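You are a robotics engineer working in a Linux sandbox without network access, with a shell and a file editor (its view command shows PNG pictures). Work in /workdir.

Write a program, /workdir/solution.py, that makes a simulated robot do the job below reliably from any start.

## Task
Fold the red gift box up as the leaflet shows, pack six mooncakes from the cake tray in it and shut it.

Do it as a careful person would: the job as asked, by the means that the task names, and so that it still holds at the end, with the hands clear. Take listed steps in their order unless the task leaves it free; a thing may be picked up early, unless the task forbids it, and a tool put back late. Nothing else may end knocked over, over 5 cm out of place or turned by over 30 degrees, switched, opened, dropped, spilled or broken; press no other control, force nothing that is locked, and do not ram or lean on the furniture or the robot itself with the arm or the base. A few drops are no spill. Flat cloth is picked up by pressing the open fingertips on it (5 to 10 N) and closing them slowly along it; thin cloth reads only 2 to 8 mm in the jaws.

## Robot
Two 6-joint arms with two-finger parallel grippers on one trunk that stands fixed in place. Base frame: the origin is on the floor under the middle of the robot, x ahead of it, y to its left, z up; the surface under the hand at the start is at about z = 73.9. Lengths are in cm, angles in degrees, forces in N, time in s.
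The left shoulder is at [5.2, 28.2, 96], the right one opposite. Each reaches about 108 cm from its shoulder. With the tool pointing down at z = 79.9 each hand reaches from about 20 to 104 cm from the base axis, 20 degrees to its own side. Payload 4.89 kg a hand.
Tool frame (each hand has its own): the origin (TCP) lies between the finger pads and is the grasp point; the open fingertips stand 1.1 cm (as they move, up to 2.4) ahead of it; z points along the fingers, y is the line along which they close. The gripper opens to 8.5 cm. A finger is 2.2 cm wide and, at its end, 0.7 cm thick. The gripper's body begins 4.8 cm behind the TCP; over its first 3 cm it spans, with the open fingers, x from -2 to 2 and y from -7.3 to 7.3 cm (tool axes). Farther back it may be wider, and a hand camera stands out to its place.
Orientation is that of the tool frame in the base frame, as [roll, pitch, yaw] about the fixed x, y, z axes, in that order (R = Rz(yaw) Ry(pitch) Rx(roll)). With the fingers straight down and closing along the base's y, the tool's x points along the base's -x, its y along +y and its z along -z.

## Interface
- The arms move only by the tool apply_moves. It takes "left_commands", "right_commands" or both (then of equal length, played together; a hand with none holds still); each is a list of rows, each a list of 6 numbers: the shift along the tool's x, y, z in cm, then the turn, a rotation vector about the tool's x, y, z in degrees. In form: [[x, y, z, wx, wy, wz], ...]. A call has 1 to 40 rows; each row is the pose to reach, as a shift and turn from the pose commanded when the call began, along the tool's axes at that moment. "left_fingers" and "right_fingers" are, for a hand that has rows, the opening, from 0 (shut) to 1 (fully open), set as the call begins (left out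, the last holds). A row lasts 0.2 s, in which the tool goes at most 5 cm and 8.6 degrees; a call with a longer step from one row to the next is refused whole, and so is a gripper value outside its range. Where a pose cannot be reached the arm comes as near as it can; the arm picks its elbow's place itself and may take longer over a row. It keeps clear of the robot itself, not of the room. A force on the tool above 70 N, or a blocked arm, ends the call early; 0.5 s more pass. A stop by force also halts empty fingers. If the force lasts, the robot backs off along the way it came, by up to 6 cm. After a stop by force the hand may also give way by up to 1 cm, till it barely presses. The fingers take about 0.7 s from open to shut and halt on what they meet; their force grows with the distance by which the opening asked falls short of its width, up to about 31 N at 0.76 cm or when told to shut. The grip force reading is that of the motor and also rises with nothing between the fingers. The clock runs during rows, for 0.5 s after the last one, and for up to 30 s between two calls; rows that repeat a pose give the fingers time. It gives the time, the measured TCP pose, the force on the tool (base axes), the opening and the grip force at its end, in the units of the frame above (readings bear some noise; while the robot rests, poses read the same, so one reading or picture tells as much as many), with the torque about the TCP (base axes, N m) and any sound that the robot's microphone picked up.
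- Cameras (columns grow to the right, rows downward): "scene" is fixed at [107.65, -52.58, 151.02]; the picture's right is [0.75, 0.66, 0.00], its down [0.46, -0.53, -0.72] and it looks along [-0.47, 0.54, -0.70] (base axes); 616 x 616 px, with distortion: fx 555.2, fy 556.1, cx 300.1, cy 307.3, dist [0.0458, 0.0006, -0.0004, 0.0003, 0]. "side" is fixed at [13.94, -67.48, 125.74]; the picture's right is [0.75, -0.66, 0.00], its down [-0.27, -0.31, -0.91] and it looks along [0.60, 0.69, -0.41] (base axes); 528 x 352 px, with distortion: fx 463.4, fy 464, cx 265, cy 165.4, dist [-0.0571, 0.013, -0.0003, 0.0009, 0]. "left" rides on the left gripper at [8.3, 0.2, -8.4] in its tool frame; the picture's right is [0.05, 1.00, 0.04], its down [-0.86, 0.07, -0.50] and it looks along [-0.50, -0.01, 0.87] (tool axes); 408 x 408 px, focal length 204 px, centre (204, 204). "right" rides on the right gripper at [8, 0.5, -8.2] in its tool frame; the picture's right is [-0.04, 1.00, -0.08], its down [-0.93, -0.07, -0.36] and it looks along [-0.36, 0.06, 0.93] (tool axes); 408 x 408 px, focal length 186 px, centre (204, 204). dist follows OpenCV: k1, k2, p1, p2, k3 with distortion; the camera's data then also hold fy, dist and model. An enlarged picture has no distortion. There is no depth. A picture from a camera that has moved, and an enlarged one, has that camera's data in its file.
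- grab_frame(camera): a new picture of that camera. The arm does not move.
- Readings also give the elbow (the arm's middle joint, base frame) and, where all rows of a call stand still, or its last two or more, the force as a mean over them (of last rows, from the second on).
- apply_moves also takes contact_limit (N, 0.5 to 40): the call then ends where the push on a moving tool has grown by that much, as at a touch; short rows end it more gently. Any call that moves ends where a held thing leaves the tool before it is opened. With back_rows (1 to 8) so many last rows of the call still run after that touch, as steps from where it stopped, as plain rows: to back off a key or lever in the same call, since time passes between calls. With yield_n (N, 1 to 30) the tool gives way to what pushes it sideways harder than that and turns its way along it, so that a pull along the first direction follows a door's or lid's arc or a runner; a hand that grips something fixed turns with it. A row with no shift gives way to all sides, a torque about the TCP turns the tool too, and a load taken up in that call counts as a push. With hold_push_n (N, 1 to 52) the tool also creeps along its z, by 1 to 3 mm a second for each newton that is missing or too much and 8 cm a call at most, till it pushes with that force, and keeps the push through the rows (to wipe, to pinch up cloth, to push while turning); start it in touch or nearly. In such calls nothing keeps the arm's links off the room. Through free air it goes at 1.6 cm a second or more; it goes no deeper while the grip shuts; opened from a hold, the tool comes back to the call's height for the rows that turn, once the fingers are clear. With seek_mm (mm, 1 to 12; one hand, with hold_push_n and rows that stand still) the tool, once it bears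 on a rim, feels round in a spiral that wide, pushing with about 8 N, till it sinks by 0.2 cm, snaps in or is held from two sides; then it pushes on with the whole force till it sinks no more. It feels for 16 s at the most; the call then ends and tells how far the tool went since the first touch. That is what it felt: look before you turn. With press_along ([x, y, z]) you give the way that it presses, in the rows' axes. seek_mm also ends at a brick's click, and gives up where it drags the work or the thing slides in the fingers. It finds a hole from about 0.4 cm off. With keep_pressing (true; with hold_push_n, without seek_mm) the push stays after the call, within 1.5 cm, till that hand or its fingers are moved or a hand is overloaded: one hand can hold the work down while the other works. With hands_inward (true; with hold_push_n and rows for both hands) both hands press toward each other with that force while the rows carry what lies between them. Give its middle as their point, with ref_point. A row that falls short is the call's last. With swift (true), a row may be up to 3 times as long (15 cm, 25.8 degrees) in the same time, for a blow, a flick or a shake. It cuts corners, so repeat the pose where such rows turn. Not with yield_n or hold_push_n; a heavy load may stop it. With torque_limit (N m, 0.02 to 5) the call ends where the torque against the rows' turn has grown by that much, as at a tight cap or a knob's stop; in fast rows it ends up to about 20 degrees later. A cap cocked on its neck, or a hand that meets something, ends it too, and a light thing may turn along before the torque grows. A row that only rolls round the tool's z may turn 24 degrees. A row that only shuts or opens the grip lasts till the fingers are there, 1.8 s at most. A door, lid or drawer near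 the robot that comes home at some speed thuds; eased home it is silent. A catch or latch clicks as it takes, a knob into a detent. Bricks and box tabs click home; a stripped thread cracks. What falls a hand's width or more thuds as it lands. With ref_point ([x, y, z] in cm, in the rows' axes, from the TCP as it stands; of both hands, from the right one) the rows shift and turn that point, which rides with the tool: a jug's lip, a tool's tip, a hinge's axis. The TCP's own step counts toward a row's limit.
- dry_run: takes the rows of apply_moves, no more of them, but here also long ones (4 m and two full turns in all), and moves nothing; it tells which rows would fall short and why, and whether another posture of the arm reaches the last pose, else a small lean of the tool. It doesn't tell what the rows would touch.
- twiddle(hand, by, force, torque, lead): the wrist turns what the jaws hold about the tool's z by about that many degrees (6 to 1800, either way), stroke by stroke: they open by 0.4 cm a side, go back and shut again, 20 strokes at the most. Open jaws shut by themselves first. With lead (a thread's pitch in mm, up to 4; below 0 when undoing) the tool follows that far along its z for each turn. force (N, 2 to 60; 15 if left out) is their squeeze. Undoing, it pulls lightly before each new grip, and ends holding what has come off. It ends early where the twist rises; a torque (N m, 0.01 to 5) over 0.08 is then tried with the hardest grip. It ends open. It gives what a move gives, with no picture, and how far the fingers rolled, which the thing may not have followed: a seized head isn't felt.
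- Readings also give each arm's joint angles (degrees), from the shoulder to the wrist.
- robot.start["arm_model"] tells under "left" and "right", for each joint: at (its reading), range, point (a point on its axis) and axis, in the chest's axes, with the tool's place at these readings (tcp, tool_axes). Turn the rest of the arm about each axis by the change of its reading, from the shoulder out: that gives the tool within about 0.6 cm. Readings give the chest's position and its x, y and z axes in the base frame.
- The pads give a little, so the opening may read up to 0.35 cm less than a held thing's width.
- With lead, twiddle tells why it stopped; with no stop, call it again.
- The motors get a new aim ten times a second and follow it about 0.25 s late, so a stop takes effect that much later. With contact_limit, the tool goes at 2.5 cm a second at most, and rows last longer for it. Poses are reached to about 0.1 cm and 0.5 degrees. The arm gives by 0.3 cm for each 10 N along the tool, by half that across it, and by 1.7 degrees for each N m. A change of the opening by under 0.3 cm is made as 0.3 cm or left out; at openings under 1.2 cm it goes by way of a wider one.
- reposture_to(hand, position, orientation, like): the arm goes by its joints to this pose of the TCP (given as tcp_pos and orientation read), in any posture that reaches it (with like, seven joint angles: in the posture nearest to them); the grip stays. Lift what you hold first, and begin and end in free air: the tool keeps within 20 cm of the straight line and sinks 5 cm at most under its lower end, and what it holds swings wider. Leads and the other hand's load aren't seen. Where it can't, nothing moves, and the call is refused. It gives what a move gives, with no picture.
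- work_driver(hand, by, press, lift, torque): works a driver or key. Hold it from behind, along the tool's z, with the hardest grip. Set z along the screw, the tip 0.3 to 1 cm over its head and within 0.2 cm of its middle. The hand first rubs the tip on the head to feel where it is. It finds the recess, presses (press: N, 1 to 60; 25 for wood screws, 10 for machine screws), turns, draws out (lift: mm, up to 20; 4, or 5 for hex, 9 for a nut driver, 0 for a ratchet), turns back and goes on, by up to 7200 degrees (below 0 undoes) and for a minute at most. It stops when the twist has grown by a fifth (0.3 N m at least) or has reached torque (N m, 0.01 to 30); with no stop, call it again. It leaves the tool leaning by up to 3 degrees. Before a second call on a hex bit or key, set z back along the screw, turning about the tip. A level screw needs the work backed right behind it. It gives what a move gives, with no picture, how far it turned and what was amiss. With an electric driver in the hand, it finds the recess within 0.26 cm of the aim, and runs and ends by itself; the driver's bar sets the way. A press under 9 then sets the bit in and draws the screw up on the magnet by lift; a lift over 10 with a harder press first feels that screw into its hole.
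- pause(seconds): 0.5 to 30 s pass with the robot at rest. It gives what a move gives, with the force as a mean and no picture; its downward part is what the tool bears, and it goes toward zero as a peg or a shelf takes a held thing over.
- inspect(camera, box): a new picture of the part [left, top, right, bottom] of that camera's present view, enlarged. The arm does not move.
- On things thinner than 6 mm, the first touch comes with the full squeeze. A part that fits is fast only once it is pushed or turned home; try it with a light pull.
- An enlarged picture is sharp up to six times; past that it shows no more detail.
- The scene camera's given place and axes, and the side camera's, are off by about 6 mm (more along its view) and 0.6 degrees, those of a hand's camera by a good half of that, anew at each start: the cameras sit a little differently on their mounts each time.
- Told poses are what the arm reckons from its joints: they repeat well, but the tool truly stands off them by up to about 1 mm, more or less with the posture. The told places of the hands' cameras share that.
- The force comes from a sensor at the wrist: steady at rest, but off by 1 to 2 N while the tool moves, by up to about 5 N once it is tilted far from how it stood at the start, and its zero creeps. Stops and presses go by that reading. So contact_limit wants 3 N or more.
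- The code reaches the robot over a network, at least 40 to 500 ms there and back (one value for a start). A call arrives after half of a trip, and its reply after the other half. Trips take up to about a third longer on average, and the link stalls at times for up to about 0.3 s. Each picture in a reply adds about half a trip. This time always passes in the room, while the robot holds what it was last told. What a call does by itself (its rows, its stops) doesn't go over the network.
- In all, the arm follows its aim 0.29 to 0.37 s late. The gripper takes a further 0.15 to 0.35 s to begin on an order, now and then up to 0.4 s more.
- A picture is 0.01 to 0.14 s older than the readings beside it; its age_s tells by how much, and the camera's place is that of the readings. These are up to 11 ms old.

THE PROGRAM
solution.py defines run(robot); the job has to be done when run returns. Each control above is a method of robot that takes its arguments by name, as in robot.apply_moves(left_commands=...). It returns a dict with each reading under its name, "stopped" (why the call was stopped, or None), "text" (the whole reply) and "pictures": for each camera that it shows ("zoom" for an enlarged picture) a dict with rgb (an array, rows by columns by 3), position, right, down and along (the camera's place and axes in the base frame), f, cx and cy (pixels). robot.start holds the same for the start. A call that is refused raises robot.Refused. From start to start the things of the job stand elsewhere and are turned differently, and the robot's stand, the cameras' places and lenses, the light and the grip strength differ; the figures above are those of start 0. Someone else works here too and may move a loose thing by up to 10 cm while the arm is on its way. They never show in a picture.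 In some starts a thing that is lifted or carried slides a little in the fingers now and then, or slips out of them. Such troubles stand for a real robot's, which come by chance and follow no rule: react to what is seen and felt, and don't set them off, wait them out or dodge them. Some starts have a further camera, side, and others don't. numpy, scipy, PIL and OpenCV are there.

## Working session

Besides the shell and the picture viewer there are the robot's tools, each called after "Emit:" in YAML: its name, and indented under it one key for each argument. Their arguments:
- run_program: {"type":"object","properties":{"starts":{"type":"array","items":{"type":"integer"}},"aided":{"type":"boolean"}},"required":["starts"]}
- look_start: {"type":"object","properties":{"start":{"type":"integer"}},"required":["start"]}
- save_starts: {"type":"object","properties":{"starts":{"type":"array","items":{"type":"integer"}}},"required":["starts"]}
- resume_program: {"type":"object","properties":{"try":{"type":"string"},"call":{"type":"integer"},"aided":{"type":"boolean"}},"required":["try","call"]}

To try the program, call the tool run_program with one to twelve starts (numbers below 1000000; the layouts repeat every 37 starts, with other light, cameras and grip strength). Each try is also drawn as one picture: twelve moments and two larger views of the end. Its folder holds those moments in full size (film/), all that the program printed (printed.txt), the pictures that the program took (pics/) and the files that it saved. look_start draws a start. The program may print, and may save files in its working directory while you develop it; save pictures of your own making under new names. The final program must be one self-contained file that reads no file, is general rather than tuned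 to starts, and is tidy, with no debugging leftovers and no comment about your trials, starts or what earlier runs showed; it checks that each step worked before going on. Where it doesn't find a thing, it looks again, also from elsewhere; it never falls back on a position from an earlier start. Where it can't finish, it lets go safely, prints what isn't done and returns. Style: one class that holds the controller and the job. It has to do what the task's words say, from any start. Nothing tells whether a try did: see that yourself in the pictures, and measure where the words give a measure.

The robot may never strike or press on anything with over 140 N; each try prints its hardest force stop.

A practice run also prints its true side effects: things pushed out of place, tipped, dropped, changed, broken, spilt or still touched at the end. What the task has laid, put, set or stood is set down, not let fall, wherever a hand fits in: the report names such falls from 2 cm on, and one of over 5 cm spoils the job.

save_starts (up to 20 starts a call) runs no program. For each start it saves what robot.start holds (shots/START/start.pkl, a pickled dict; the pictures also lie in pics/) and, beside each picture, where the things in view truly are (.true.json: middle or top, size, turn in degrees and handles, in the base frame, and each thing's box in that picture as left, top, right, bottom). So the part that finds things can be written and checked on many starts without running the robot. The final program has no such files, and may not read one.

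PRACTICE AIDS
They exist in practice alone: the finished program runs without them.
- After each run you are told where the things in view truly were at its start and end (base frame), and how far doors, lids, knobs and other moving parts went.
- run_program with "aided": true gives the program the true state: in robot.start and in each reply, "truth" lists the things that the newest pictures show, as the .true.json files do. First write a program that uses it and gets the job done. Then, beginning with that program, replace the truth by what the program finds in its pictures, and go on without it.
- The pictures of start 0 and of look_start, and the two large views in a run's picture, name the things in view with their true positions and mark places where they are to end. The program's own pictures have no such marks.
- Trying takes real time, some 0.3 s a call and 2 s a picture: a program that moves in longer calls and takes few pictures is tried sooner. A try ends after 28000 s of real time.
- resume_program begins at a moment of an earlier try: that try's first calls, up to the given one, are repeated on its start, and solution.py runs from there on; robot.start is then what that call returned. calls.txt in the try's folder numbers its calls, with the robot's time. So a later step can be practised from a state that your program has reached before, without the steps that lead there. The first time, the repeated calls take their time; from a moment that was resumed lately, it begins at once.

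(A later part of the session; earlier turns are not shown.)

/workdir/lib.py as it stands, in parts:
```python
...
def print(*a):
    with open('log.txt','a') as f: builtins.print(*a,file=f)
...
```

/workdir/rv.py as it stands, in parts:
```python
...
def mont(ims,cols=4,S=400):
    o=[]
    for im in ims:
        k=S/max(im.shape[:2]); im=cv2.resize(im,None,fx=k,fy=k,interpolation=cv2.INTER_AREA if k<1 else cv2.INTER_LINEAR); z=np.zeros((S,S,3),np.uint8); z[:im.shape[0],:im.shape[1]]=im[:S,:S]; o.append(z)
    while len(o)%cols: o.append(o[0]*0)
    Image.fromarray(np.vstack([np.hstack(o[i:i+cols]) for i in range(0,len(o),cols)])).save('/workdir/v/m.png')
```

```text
truly, at the start (base frame, cm): red gift box middle [71.1, 1.9, 74.3], turned -8.0 degrees; mooncake middle [69.7, -29.0, 75.8], turned -53.0 degrees; red gift box inside top [71.1, 2.1, 74.4], turned -8.0 degrees; mooncake middle [85.0, -31.2, 75.8], turned -117.0 degrees; mooncake middle [78.3, -34.1, 75.8], turned 17.0 degrees; mooncake middle [82.4, -24.2, 75.8], turned -141.0 degrees; mooncake middle [71.1, -37.3, 75.8], turned -59.0 degrees; mooncake middle [75.7, -27.5, 75.8], turned 89.0 degrees; red gift box left side middle [59.0, 3.7, 74.3], turned to 0.0 degrees (shut 90.0, open 0.0); red gift box left back ear middle [60.5, 13.4, 74.3], turned to 0.0 degrees (shut 90.0, open 0.0); red gift box left front ear middle [57.6, -6.1, 74.3], turned to -0.0 degrees (shut 90.0, open 0.0); red gift box back wall middle [72.6, 11.7, 74.3], turned to -0.0 degrees (shut 90.0, open 0.0); red gift box left lid wing middle [62.9, 23.0, 74.3], turned to 0.0 degrees (shut 90.0, open 0.0); red gift box front wall middle [69.7, -7.8, 74.3], turned to -0.0 degrees (shut 90.0, open 0.0); red gift box wall top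 middle [69.2, -10.6, 74.3], turned to -0.0 degrees (shut 90.0, open 0.0); red gift box lid middle [74.0, 21.0, 74.3], turned to 0.0 degrees (shut 90.0, open 0.0)
truly, at the end (base frame, cm): red gift box middle [67.2, 1.8, 74.3], turned -10.0 degrees; mooncake middle [73.0, 3.3, 75.7], turned -136.0 degrees; red gift box inside top [67.2, 1.9, 74.4], turned -10.0 degrees; mooncake middle [72.0, -1.9, 75.7], turned 79.0 degrees; mooncake middle [67.6, 4.2, 75.7], turned -48.0 degrees; mooncake middle [66.8, -0.9, 75.7], turned -112.0 degrees; mooncake middle [62.2, 5.2, 75.7], turned 20.0 degrees; mooncake middle [61.3, 0.1, 75.7], turned -55.0 degrees; red gift box left back ear middle [61.7, 9.7, 76.9], turned to 92.7 degrees (shut 90.0, open 0.0); red gift box left front ear middle [59.3, -3.9, 76.9], turned to 89.6 degrees (shut 90.0, open 0.0); red gift box wall top middle [65.9, -5.1, 79.5], turned to 91.7 degrees (shut 90.0, open 0.0); red gift box front wall middle [65.9, -5.4, 76.9], turned to 89.5 degrees (shut 90.0, open 0.0); red gift box lid flap middle [66.0, -4.5, 77.7], turned to 89.4 degrees (shut 90.0, open 0.0); red gift box inner wall middle [66.0, -4.8, 76.9], turned to 87.5 degrees (shut 90.0, open 0.0); red gift box left lid wing middle [58.2, 3.5, 77.7], turned to 91.9 degrees (shut 90.0, open 0.0); red gift box left side middle [57.7, 3.5, 76.9], turned to 89.5 degrees (shut 90.0, open 0.0)
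truly, parts that move: red gift box left side turns from 90 (shut) to 0 (open) degrees: 0 at the start, 0 to 156 on the way, 89.5 at the end; red gift box left back ear turns from 90 (shut) to 0 (open) degrees: 0 at the start, -44.8 to 171.7 on the way, 92.7 at the end; red gift box left front ear turns from 90 (shut) to 0 (open) degrees: -0 at the start, -44.9 to 171.2 on the way, 89.6 at the end; red gift box back wall turns from 90 (shut) to 0 (open) degrees: -0 at the start, -0.1 to 90.6 on the way, 87.9 at the end; red gift box left lid wing turns from 90 (shut) to 0 (open) degrees: 0 at the start, 0 to 172 on the way, 91.9 at the end; red gift box front wall turns from 90 (shut) to 0 (open) degrees: -0 at the start, -0 to 90.5 on the way, 89.5 at the end; red gift box wall top turns from 90 (shut) to 0 (open) degrees: -0 at the start, -0 to 101.9 on the way, 91.7 at the end; red gift box lid turns from 90 (shut) to 0 (open) degrees: 0 at the start, -0.6 to 90.3 on the way, 90.3 at the end
The box is folded, packed with six mooncakes and shut.

start 1010: the program ran to its end; ended at 810 s after 489 calls; force stops 0; side effects: none; picture: runs/054_start1010/film.png
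truly, at the start (base frame, cm): red gift box middle [75.2, 16.0, 75.0], turned -12.0 degrees; mooncake middle [87.6, -27.7, 76.7], turned -164.0 degrees; red gift box inside top [75.2, 16.1, 75.1], turned -12.0 degrees; mooncake middle [83.3, -19.9, 76.7], turned 35.0 degrees; mooncake middle [80.5, -25.5, 76.7], turned -76.0 degrees; mooncake middle [89.2, -19.1, 76.7], turned 76.0 degrees; mooncake middle [75.7, -16.1, 76.7], turned 82.0 degrees; mooncake middle [74.1, -22.2, 76.7], turned -125.0 degrees; red gift box left front ear middle [61.2, 8.8, 75.0], turned to -0.0 degrees (shut 90.0, open 0.0); red gift box left side middle [63.2, 18.5, 75.0], turned to 0.0 degrees (shut 90.0, open 0.0); red gift box left back ear middle [65.3, 28.1, 75.0], turned to 0.0 degrees (shut 90.0, open 0.0); red gift box front wall middle [73.2, 6.4, 75.0], turned to -0.0 degrees (shut 90.0, open 0.0); red gift box wall top middle [72.6, 3.6, 75.0], turned to -0.0 degrees (shut 90.0, open 0.0); red gift box inner wall middle [72.0, 0.9, 75.0], turned to -0.0 degrees (shut 90.0, open 0.0); cake tray middle [83.3, -22.0, 75.4], turned 75.0 degrees; red gift box back wall middle [77.2, 25.6, 75.0], turned to -0.0 degrees (shut 90.0, open 0.0)
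truly, at the end (base frame, cm): red gift box middle [71.1, 14.0, 75.0], turned -9.0 degrees; mooncake middle [76.8, 15.8, 76.5], turned 87.0 degrees; red gift box inside top [71.1, 14.1, 75.1], turned -9.0 degrees; mooncake middle [76.2, 10.6, 76.5], turned 25.0 degrees; mooncake middle [71.7, 16.5, 76.5], turned -118.0 degrees; mooncake middle [70.7, 11.4, 76.5], turned 81.0 degrees; mooncake middle [66.3, 17.3, 76.5], turned -70.0 degrees; mooncake middle [65.5, 12.4, 76.5], turned -158.0 degrees; red gift box left back ear middle [65.5, 21.9, 77.6], turned to 91.4 degrees (shut 90.0, open 0.0); red gift box left lid wing middle [62.0, 15.6, 78.5], turned to 90.9 degrees (shut 90.0, open 0.0); red gift box left side middle [61.6, 15.6, 77.6], turned to 89.4 degrees (shut 90.0, open 0.0); red gift box back wall middle [72.3, 21.2, 77.6], turned to 87.7 degrees (shut 90.0, open 0.0); cake tray middle [83.3, -22.0, 75.4], turned 75.0 degrees; red gift box lid middle [71.2, 14.6, 80.5], turned to 89.7 degrees (shut 90.0, open 0.0); red gift box left front ear middle [63.4, 8.2, 77.6], turned to 89.6 degrees (shut 90.0, open 0.0); red gift box wall top middle [70.0, 7.1, 80.2], turned to 90.1 degrees (shut 90.0, open 0.0)
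truly, parts that move: red gift box left front ear turns from 90 (shut) to 0 (open) degrees: -0 at the start, -49.6 to 172 on the way, 89.6 at the end; red gift box left side turns from 90 (shut) to 0 (open) degrees: 0 at the start, 0 to 157.4 on the way, 89.4 at the end; red gift box left back ear turns from 90 (shut) to 0 (open) degrees: 0 at the start, -49.5 to 171.3 on the way, 91.4 at the end; red gift box front wall turns from 90 (shut) to 0 (open) degrees: -0 at the start, -0 to 90.5 on the way, 89.5 at the end; red gift box wall top turns from 90 (shut) to 0 (open) degrees: -0 at the start, -0 to 101.8 on the way, 90.1 at the end; red gift box inner wall turns from 90 (shut) to 0 (open) degrees: -0 at the start, -0 to 106.7 on the way, 89.1 at the end; red gift box back wall turns from 90 (shut) to 0 (open) degrees: -0 at the start, -0.2 to 90.5 on the way, 87.7 at the end; red gift box right side turns from 90 (shut) to 0 (open) degrees: 0 at the start, 0 to 154.2 on the way, 89.2 at the end
The box is folded, packed with six mooncakes and shut.

start 1012: the program ran to its end; ended at 862 s after 506 calls; force stops 0; side effects: none; picture: runs/054_start1012/film.png
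truly, at the start (base frame, cm): red gift box middle [70.9, 13.2, 74.7], turned -22.0 degrees; mooncake middle [83.4, -36.5, 76.3], turned -46.0 degrees; red gift box inside top [71.0, 13.3, 74.8], turned -22.0 degrees; mooncake middle [66.5, -26.6, 76.3], turned 130.0 degrees; mooncake middle [77.4, -38.9, 76.3], turned 105.0 degrees; mooncake middle [73.7, -33.1, 76.3], turned 100.0 degrees; mooncake middle [79.7, -28.7, 76.3], turned -40.0 degrees; mooncake middle [73.4, -24.0, 76.3], turned -12.0 degrees; red gift box left front ear middle [55.9, 8.6, 74.7], turned to -0.0 degrees (shut 90.0, open 0.0); red gift box left side middle [59.6, 17.8, 74.7], turned to -0.0 degrees (shut 90.0, open 0.0); red gift box front wall middle [67.3, 4.1, 74.7], turned to -0.0 degrees (shut 90.0, open 0.0); red gift box wall top middle [66.2, 1.5, 74.7], turned to -0.0 degrees (shut 90.0, open 0.0); red gift box inner wall middle [65.2, -1.1, 74.7], turned to -0.0 degrees (shut 90.0, open 0.0); red gift box left back ear middle [63.3, 26.8, 74.7], turned to 0.0 degrees (shut 90.0, open 0.0); red gift box back wall middle [74.6, 22.3, 74.7], turned to -0.0 degrees (shut 90.0, open 0.0); red gift box right front ear middle [78.5, -0.5, 74.7], turned to -0.0 degrees (shut 90.0, open 0.0)
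truly, at the end (base frame, cm): red gift box middle [70.3, 13.2, 74.7], turned -1.0 degrees; mooncake middle [75.9, 15.7, 76.1], turned -13.0 degrees; red gift box inside top [70.3, 13.3, 74.8], turned -1.0 degrees; mooncake middle [75.8, 10.4, 76.1], turned 127.0 degrees; mooncake middle [70.7, 15.9, 76.1], turned -42.0 degrees; mooncake middle [70.3, 10.4, 76.1], turned 98.0 degrees; mooncake middle [65.1, 15.9, 76.1], turned -17.0 degrees; mooncake middle [65.0, 10.4, 76.1], turned 119.0 degrees; red gift box left back ear middle [63.6, 20.3, 77.3], turned to 91.0 degrees (shut 90.0, open 0.0); cake tray middle [75.5, -31.2, 75.1], turned 34.0 degrees; red gift box back wall middle [70.5, 20.5, 77.3], turned to 87.7 degrees (shut 90.0, open 0.0); red gift box left lid wing middle [61.1, 13.5, 78.2], turned to 90.7 degrees (shut 90.0, open 0.0); red gift box left side middle [60.7, 13.4, 77.3], turned to 89.4 degrees (shut 90.0, open 0.0); red gift box left front ear middle [63.4, 6.4, 77.3], turned to 89.6 degrees (shut 90.0, open 0.0); red gift box lid middle [70.3, 13.7, 80.2], turned to 89.6 degrees (shut 90.0, open 0.0); red gift box right back ear middle [77.3, 19.9, 77.3], turned to 91.1 degrees (shut 90.0, open 0.0)
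truly, parts that move: red gift box left front ear turns from 90 (shut) to 0 (open) degrees: -0 at the start, -47.3 to 172 on the way, 89.6 at the end; red gift box left side turns from 90 (shut) to 0 (open) degrees: -0 at the start, -0 to 156.7 on the way, 89.4 at the end; red gift box front wall turns from 90 (shut) to 0 (open) degrees: -0 at the start, -0 to 90.5 on the way, 89.5 at the end; red gift box wall top turns from 90 (shut) to 0 (open) degrees: -0 at the start, -0 to 102.5 on the way, 92.1 at the end; red gift box inner wall turns from 90 (shut) to 0 (open) degrees: -0 at the start, -0 to 96.2 on the way, 87.1 at the end; red gift box left back ear turns from 90 (shut) to 0 (open) degrees: 0 at the start, -47.2 to 171.6 on the way, 91 at the end; red gift box back wall turns from 90 (shut) to 0 (open) degrees: -0 at the start, -0.1 to 90.5 on the way, 87.7 at the end; red gift box right front ear turns from 90 (shut) to 0 (open) degrees: -0 at the start, -36.5 to 170.5 on the way, 89.6 at the end
The box is folded, packed with six mooncakes and shut.

start 1013: the program ran to its end; ended at 839 s after 503 calls; force stops 0; side effects: none; picture: runs/054_start1013/film.png
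truly, at the start (base frame, cm): red gift box middle [66.0, 16.1, 73.4], turned 30.0 degrees; mooncake middle [66.7, -20.6, 75.0], turned -56.0 degrees; red gift box inside top [65.9, 16.2, 73.5], turned 30.0 degrees; mooncake middle [73.8, -16.6, 75.0], turned 80.0 degrees; mooncake middle [80.9, -31.1, 75.0], turned -43.0 degrees; mooncake middle [71.0, -27.5, 75.0], turned -104.0 degrees; mooncake middle [73.2, -33.6, 75.0], turned 118.0 degrees; mooncake middle [76.9, -23.8, 75.0], turned 37.0 degrees; red gift box left side middle [55.4, 10.1, 73.4], turned to 0.0 degrees (shut 90.0, open 0.0); red gift box left front ear middle [60.3, 1.5, 73.4], turned to -0.0 degrees (shut 90.0, open 0.0); red gift box left back ear middle [50.6, 18.6, 73.4], turned to 0.0 degrees (shut 90.0, open 0.0); red gift box front wall middle [70.8, 7.6, 73.4], turned to -0.0 degrees (shut 90.0, open 0.0); red gift box wall top middle [72.2, 5.1, 73.4], turned to -0.0 degrees (shut 90.0, open 0.0); red gift box back wall middle [61.1, 24.6, 73.4], turned to -0.0 degrees (shut 90.0, open 0.0); red gift box inner wall middle [73.6, 2.7, 73.4], turned to -0.0 degrees (shut 90.0, open 0.0); red gift box left lid wing middle [46.5, 27.6, 73.4], turned to 0.0 degrees (shut 90.0, open 0.0)
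truly, at the end (base frame, cm): red gift box middle [65.0, 15.8, 73.4], turned 19.0 degrees; mooncake middle [69.4, 20.1, 74.8], turned 84.0 degrees; red gift box inside top [65.0, 15.9, 73.5], turned 19.0 degrees; mooncake middle [70.9, 15.0, 74.8], turned -52.0 degrees; mooncake middle [64.1, 18.4, 74.8], turned 41.0 degrees; mooncake middle [65.8, 13.2, 74.8], turned -101.0 degrees; mooncake middle [58.9, 16.6, 74.8], turned -39.0 degrees; mooncake middle [61.2, 11.5, 74.8], turned 123.0 degrees; red gift box left back ear middle [56.3, 20.1, 76.0], turned to 91.7 degrees (shut 90.0, open 0.0); red gift box back wall middle [62.6, 22.7, 76.0], turned to 87.8 degrees (shut 90.0, open 0.0); cake tray middle [73.5, -24.3, 73.8], turned 28.0 degrees; red gift box right back ear middle [69.3, 24.6, 76.0], turned to 91.8 degrees (shut 90.0, open 0.0); red gift box left lid wing middle [56.3, 13.0, 76.8], turned to 90.8 degrees (shut 90.0, open 0.0); red gift box lid middle [64.8, 16.4, 78.8], turned to 90.3 degrees (shut 90.0, open 0.0); red gift box left side middle [55.9, 12.7, 76.0], turned to 89.3 degrees (shut 90.0, open 0.0); red gift box left front ear middle [61.0, 7.0, 76.0], turned to 89.6 degrees (shut 90.0, open 0.0)
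truly, parts that move: red gift box left side turns from 90 (shut) to 0 (open) degrees: 0 at the start, 0 to 157.1 on the way, 89.3 at the end; red gift box left front ear turns from 90 (shut) to 0 (open) degrees: -0 at the start, -48.3 to 172 on the way, 89.6 at the end; red gift box left back ear turns from 90 (shut) to 0 (open) degrees: 0 at the start, -48.2 to 171.6 on the way, 91.7 at the end; red gift box front wall turns from 90 (shut) to 0 (open) degrees: -0 at the start, -0 to 90.5 on the way, 89.5 at the end; red gift box wall top turns from 90 (shut) to 0 (open) degrees: -0 at the start, -0 to 102.4 on the way, 91.3 at the end; red gift box back wall turns from 90 (shut) to 0 (open) degrees: -0 at the start, -0.2 to 90.5 on the way, 87.8 at the end; red gift box inner wall turns from 90 (shut) to 0 (open) degrees: -0 at the start, -0 to 106.6 on the way, 87.9 at the end; red gift box left lid wing turns from 90 (shut) to 0 (open) degrees: 0 at the start, 0 to 172 on the way, 90.8 at the end
The box is folded, packed with six mooncakes and shut.

start 1015: the program ran to its end; ended at 882 s after 452 calls; force stops 0; side effects: none; picture: runs/054_start1015/film.png
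truly, at the start (base frame, cm): red gift box middle [73.5, 25.9, 75.0], turned 17.0 degrees; mooncake middle [77.9, -35.4, 76.6], turned -140.0 degrees; red gift box inside top [73.5, 26.0, 75.1], turned 17.0 degrees; mooncake middle [78.6, -19.5, 76.6], turned 78.0 degrees; mooncake middle [76.6, -26.7, 76.6], turned -73.0 degrees; mooncake middle [70.2, -35.3, 76.6], turned 147.0 degrees; mooncake middle [68.1, -18.4, 76.6], turned -73.0 degrees; mooncake middle [69.4, -23.7, 76.6], turned -29.0 degrees; red gift box left front ear middle [64.6, 12.9, 75.0], turned to -0.0 degrees (shut 90.0, open 0.0); red gift box left side middle [61.8, 22.4, 75.0], turned to -0.0 degrees (shut 90.0, open 0.0); red gift box front wall middle [76.3, 16.5, 75.0], turned to -0.0 degrees (shut 90.0, open 0.0); red gift box wall top middle [77.1, 13.8, 75.0], turned to -0.0 degrees (shut 90.0, open 0.0); red gift box inner wall middle [77.9, 11.1, 75.0], turned to -0.0 degrees (shut 90.0, open 0.0); red gift box left back ear middle [59.0, 31.8, 75.0], turned to 0.0 degrees (shut 90.0, open 0.0); red gift box back wall middle [70.7, 35.3, 75.0], turned to -0.0 degrees (shut 90.0, open 0.0); red gift box right front ear middle [88.0, 19.9, 75.0], turned to -0.0 degrees (shut 90.0, open 0.0)
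truly, at the end (base frame, cm): red gift box middle [72.1, 13.8, 75.0], turned 6.0 degrees; mooncake middle [77.5, 17.1, 76.4], turned -85.0 degrees; red gift box inside top [72.1, 14.0, 75.1], turned 6.0 degrees; mooncake middle [78.0, 11.6, 76.4], turned 84.0 degrees; mooncake middle [71.9, 16.6, 76.4], turned -24.0 degrees; mooncake middle [72.6, 11.2, 76.4], turned -67.0 degrees; mooncake middle [66.5, 16.1, 76.4], turned 154.0 degrees; mooncake middle [67.4, 10.7, 76.4], turned -135.0 degrees; cake tray middle [73.6, -26.2, 75.4], turned -1.0 degrees; red gift box left back ear middle [64.6, 20.0, 77.6], turned to 92.7 degrees (shut 90.0, open 0.0); red gift box back wall middle [71.4, 21.1, 77.6], turned to 87.8 degrees (shut 90.0, open 0.0); red gift box left lid wing middle [63.0, 13.1, 78.5], turned to 91.7 degrees (shut 90.0, open 0.0); red gift box left side middle [62.5, 12.9, 77.6], turned to 89.3 degrees (shut 90.0, open 0.0); red gift box left front ear middle [66.1, 6.2, 77.6], turned to 89.6 degrees (shut 90.0, open 0.0); red gift box lid middle [72.1, 14.4, 80.5], turned to 89.1 degrees (shut 90.0, open 0.0); red gift box right back ear middle [78.3, 21.3, 77.6], turned to 92.7 degrees (shut 90.0, open 0.0)
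truly, parts that move: red gift box left front ear turns from 90 (shut) to 0 (open) degrees: -0 at the start, -47.3 to 169.3 on the way, 89.6 at the end; red gift box left side turns from 90 (shut) to 0 (open) degrees: -0 at the start, -0 to 156.9 on the way, 89.3 at the end; red gift box front wall turns from 90 (shut) to 0 (open) degrees: -0 at the start, -0 to 90.5 on the way, 89.5 at the end; red gift box wall top turns from 90 (shut) to 0 (open) degrees: -0 at the start, -0 to 101.8 on the way, 89.9 at the end; red gift box inner wall turns from 90 (shut) to 0 (open) degrees: -0 at the start, -0 to 106.7 on the way, 89.3 at the end; red gift box left back ear turns from 90 (shut) to 0 (open) degrees: 0 at the start, -47.2 to 172 on the way, 92.7 at the end; red gift box back wall turns from 90 (shut) to 0 (open) degrees: -0 at the start, -0.5 to 90.6 on the way, 87.8 at the end; red gift box right front ear turns from 90 (shut) to 0 (open) degrees: -0 at the start, -38.4 to 170.5 on the way, 89.6 at the end
The box is folded, packed with six mooncakes and shut.

start 1016: the program ran to its end; ended at 871 s after 468 calls; force stops 0; side effects: none; picture: runs/054_start1016/film.png
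truly, at the start (base frame, cm): red gift box middle [77.1, 18.7, 75.0], turned 19.0 degrees; mooncake middle [82.7, -20.4, 76.6], turned -81.0 degrees; red gift box inside top [77.0, 18.8, 75.1], turned 19.0 degrees; mooncake middle [88.5, -16.0, 76.6], turned -1.0 degrees; mooncake middle [93.2, -23.8, 76.6], turned 174.0 degrees; mooncake middle [77.3, -19.0, 76.6], turned 31.0 degrees; mooncake middle [77.8, -29.0, 76.6], turned 48.0 degrees; mooncake middle [83.9, -27.1, 76.6], turned -88.0 degrees; red gift box left side middle [65.5, 14.8, 75.0], turned to 0.0 degrees (shut 90.0, open 0.0); red gift box left back ear middle [62.4, 24.0, 75.0], turned to 0.0 degrees (shut 90.0, open 0.0); red gift box left front ear middle [68.7, 5.4, 75.0], turned to -0.0 degrees (shut 90.0, open 0.0); red gift box left lid wing middle [60.1, 33.7, 75.0], turned to 0.0 degrees (shut 90.0, open 0.0); red gift box back wall middle [73.9, 28.0, 75.0], turned to -0.0 degrees (shut 90.0, open 0.0); red gift box front wall middle [80.2, 9.3, 75.0], turned to -0.0 degrees (shut 90.0, open 0.0); red gift box lid middle [70.9, 36.9, 75.0], turned to -0.0 degrees (shut 90.0, open 0.0); red gift box wall top middle [81.1, 6.7, 75.0], turned to -0.0 degrees (shut 90.0, open 0.0)
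truly, at the end (base frame, cm): red gift box middle [71.3, 14.5, 75.0], turned -2.0 degrees; mooncake middle [77.1, 17.0, 76.4], turned 44.0 degrees; red gift box inside top [71.3, 14.6, 75.1], turned -2.0 degrees; mooncake middle [76.7, 11.6, 76.4], turned -83.0 degrees; mooncake middle [71.4, 17.0, 76.4], turned 12.0 degrees; mooncake middle [71.6, 11.6, 76.4], turned -75.0 degrees; mooncake middle [66.3, 17.4, 76.4], turned 47.0 degrees; mooncake middle [65.8, 12.0, 76.4], turned 173.0 degrees; red gift box left back ear middle [64.7, 21.6, 77.6], turned to 91.9 degrees (shut 90.0, open 0.0); red gift box back wall middle [71.6, 21.8, 77.6], turned to 87.7 degrees (shut 90.0, open 0.0); red gift box left lid wing middle [62.1, 15.0, 78.5], turned to 91.5 degrees (shut 90.0, open 0.0); red gift box left side middle [61.7, 14.9, 77.6], turned to 89.4 degrees (shut 90.0, open 0.0); cake tray middle [84.2, -21.8, 75.4], turned -70.0 degrees; red gift box lid middle [71.3, 15.1, 80.5], turned to 89.3 degrees (shut 90.0, open 0.0); red gift box left front ear middle [64.3, 7.8, 77.6], turned to 89.6 degrees (shut 90.0, open 0.0); red gift box right back ear middle [78.4, 21.1, 77.6], turned to 91.9 degrees (shut 90.0, open 0.0)
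truly, parts that move: red gift box left side turns from 90 (shut) to 0 (open) degrees: 0 at the start, 0 to 156.5 on the way, 89.4 at the end; red gift box left back ear turns from 90 (shut) to 0 (open) degrees: 0 at the start, -45.9 to 171.1 on the way, 91.9 at the end; red gift box left front ear turns from 90 (shut) to 0 (open) degrees: -0 at the start, -46 to 169.2 on the way, 89.6 at the end; red gift box left lid wing turns from 90 (shut) to 0 (open) degrees: 0 at the start, 0 to 172 on the way, 91.5 at the end; red gift box back wall turns from 90 (shut) to 0 (open) degrees: -0 at the start, -0.8 to 90.5 on the way, 87.7 at the end; red gift box front wall turns from 90 (shut) to 0 (open) degrees: -0 at the start, -0 to 90.5 on the way, 89.5 at the end; red gift box lid turns from 90 (shut) to 0 (open) degrees: -0 at the start, -0.4 to 89.3 on the way, 89.3 at the end; red gift box wall top turns from 90 (shut) to 0 (open) degrees: -0 at the start, -0 to 101.8 on the way, 90.3 at the end
The box is folded, packed with six mooncakes and shut.
```

View /workdir/runs/054_start1000/film.png

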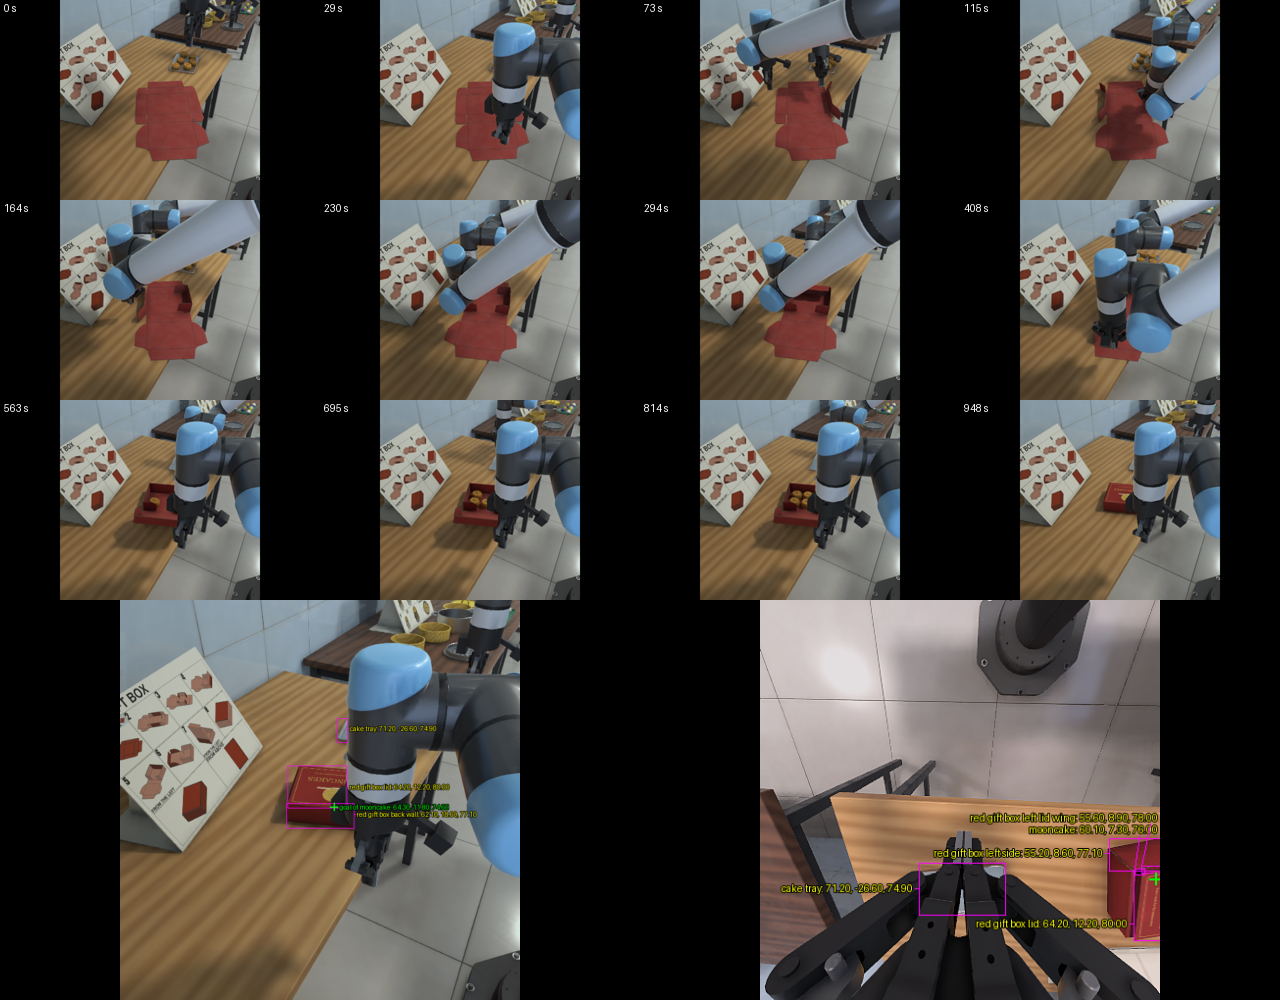

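```bash
cd /workdir && ls runs/054_start1000/film && cat > ends.py <<'EOF'
from rv import *
ims=[]
for d in sorted(glob.glob(f'runs/{sys.argv[1]}_*')):
    fs=sorted(glob.glob(d+'/pics/*zoom*.png') or glob.glob(d+'/pics/*scene*.png'),key=lambda f:int(os.path.basename(f).split('_')[0]))
    im=np.array(Image.open(fs[-1]).convert('RGB')); h=im.shape[0]; im=im[int(.22*h):int(.82*h),int(.24*h):int(.84*h)].copy()
    cv2.putText(im,d.split('start')[1],(5,25),0,0.9,(255,255,0),2); ims.append(im)
mont(ims,4,340)
EOF
python ends.py 054
```

```text
00_0s.png
01_29s.png
02_73s.png
03_115s.png
04_164s.png
05_230s.png
06_294s.png
07_408s.png
08_563s.png
09_695s.png
10_814s.png
11_948s.png
```

View /workdir/v/m.png

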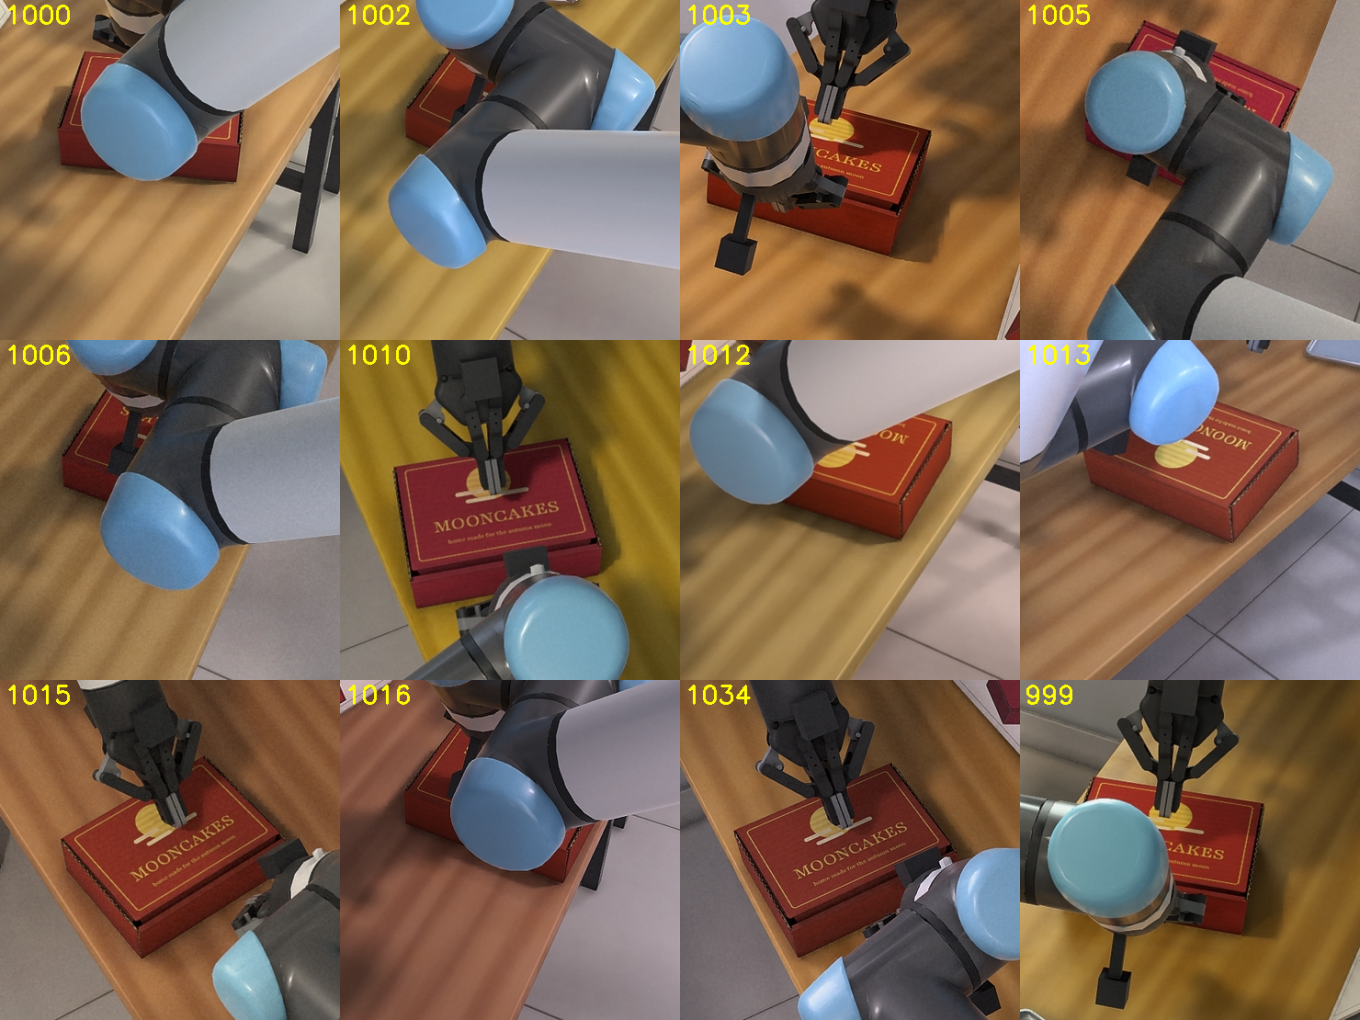

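```bash
cd /workdir && ls v | head -40; cat > leaf.py <<'EOF'
from rv import *
rgb=lambda f:np.array(Image.open(f).convert('RGB'))
ref=rgb('runs/052_start35/pics/000_scene.png'); k=ref.shape[0]/400
quad=np.float32([[238,13],[343,109],[278,198],[190,103]])*k
W,H=480,400; M=cv2.getPerspectiveTransform(quad,np.float32([[0,0],[W,0],[W,H],[0,H]])); R=cv2.warpPerspective(ref,M,(W,H),flags=cv2.INTER_CUBIC)
sift=cv2.AffineFeature_create(cv2.SIFT_create(),3); g=lambda im:im[...,1].copy()
kr,dr=sift.detectAndCompute(g(cv2.resize(R,None,fx=.6,fy=.6)),None); s2=cv2.SIFT_create(); ims=[]
for d in sorted(glob.glob('runs/05[24]_*')):
    best=(0,None)
    for f in glob.glob(d+'/pics/000_s*.png'):
        im=cv2.resize(rgb(f),None,fx=2,fy=2,interpolation=cv2.INTER_CUBIC); kp,de=s2.detectAndCompute(g(im),None)
        m=sorted(cv2.BFMatcher().match(de,dr),key=lambda x:x.distance)[:120]
        Hh,inl=cv2.findHomography(np.float32([kp[x.queryIdx].pt for x in m]),np.float32([kr[x.trainIdx].pt for x in m])/.6,cv2.RANSAC,6)
        if Hh is not None and inl.sum()>best[0]: best=(inl.sum(),cv2.warpPerspective(im,Hh,(W,H)))
    print(d,best[0],end='; ')
    if best[0]>25: cv2.putText(best[1],d.split('start')[1],(380,30),0,0.9,(0,0,255),2); ims.append(best[1])
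mont(ims[:20],5,330)
EOF
python leaf.py
```

```text
leaf.png
m.png
scenes.png
top.png
runs/052_start1008 62; runs/052_start1009 76; runs/052_start1011 79; runs/052_start1014 83; runs/052_start1020 54; runs/052_start1023 42; runs/052_start1028 53; runs/052_start32 28; runs/052_start33 54; runs/052_start34 57; runs/052_start35 78; runs/052_start36 24; runs/054_start1000 47; runs/054_start1002 31; runs/054_start1003 46; runs/054_start1005 67; runs/054_start1006 34; runs/054_start1010 67; runs/054_start1012 35; runs/054_start1013 52; runs/054_start1015 60; runs/054_start1016 42; runs/054_start1034 33; runs/054_start999 32; 
```

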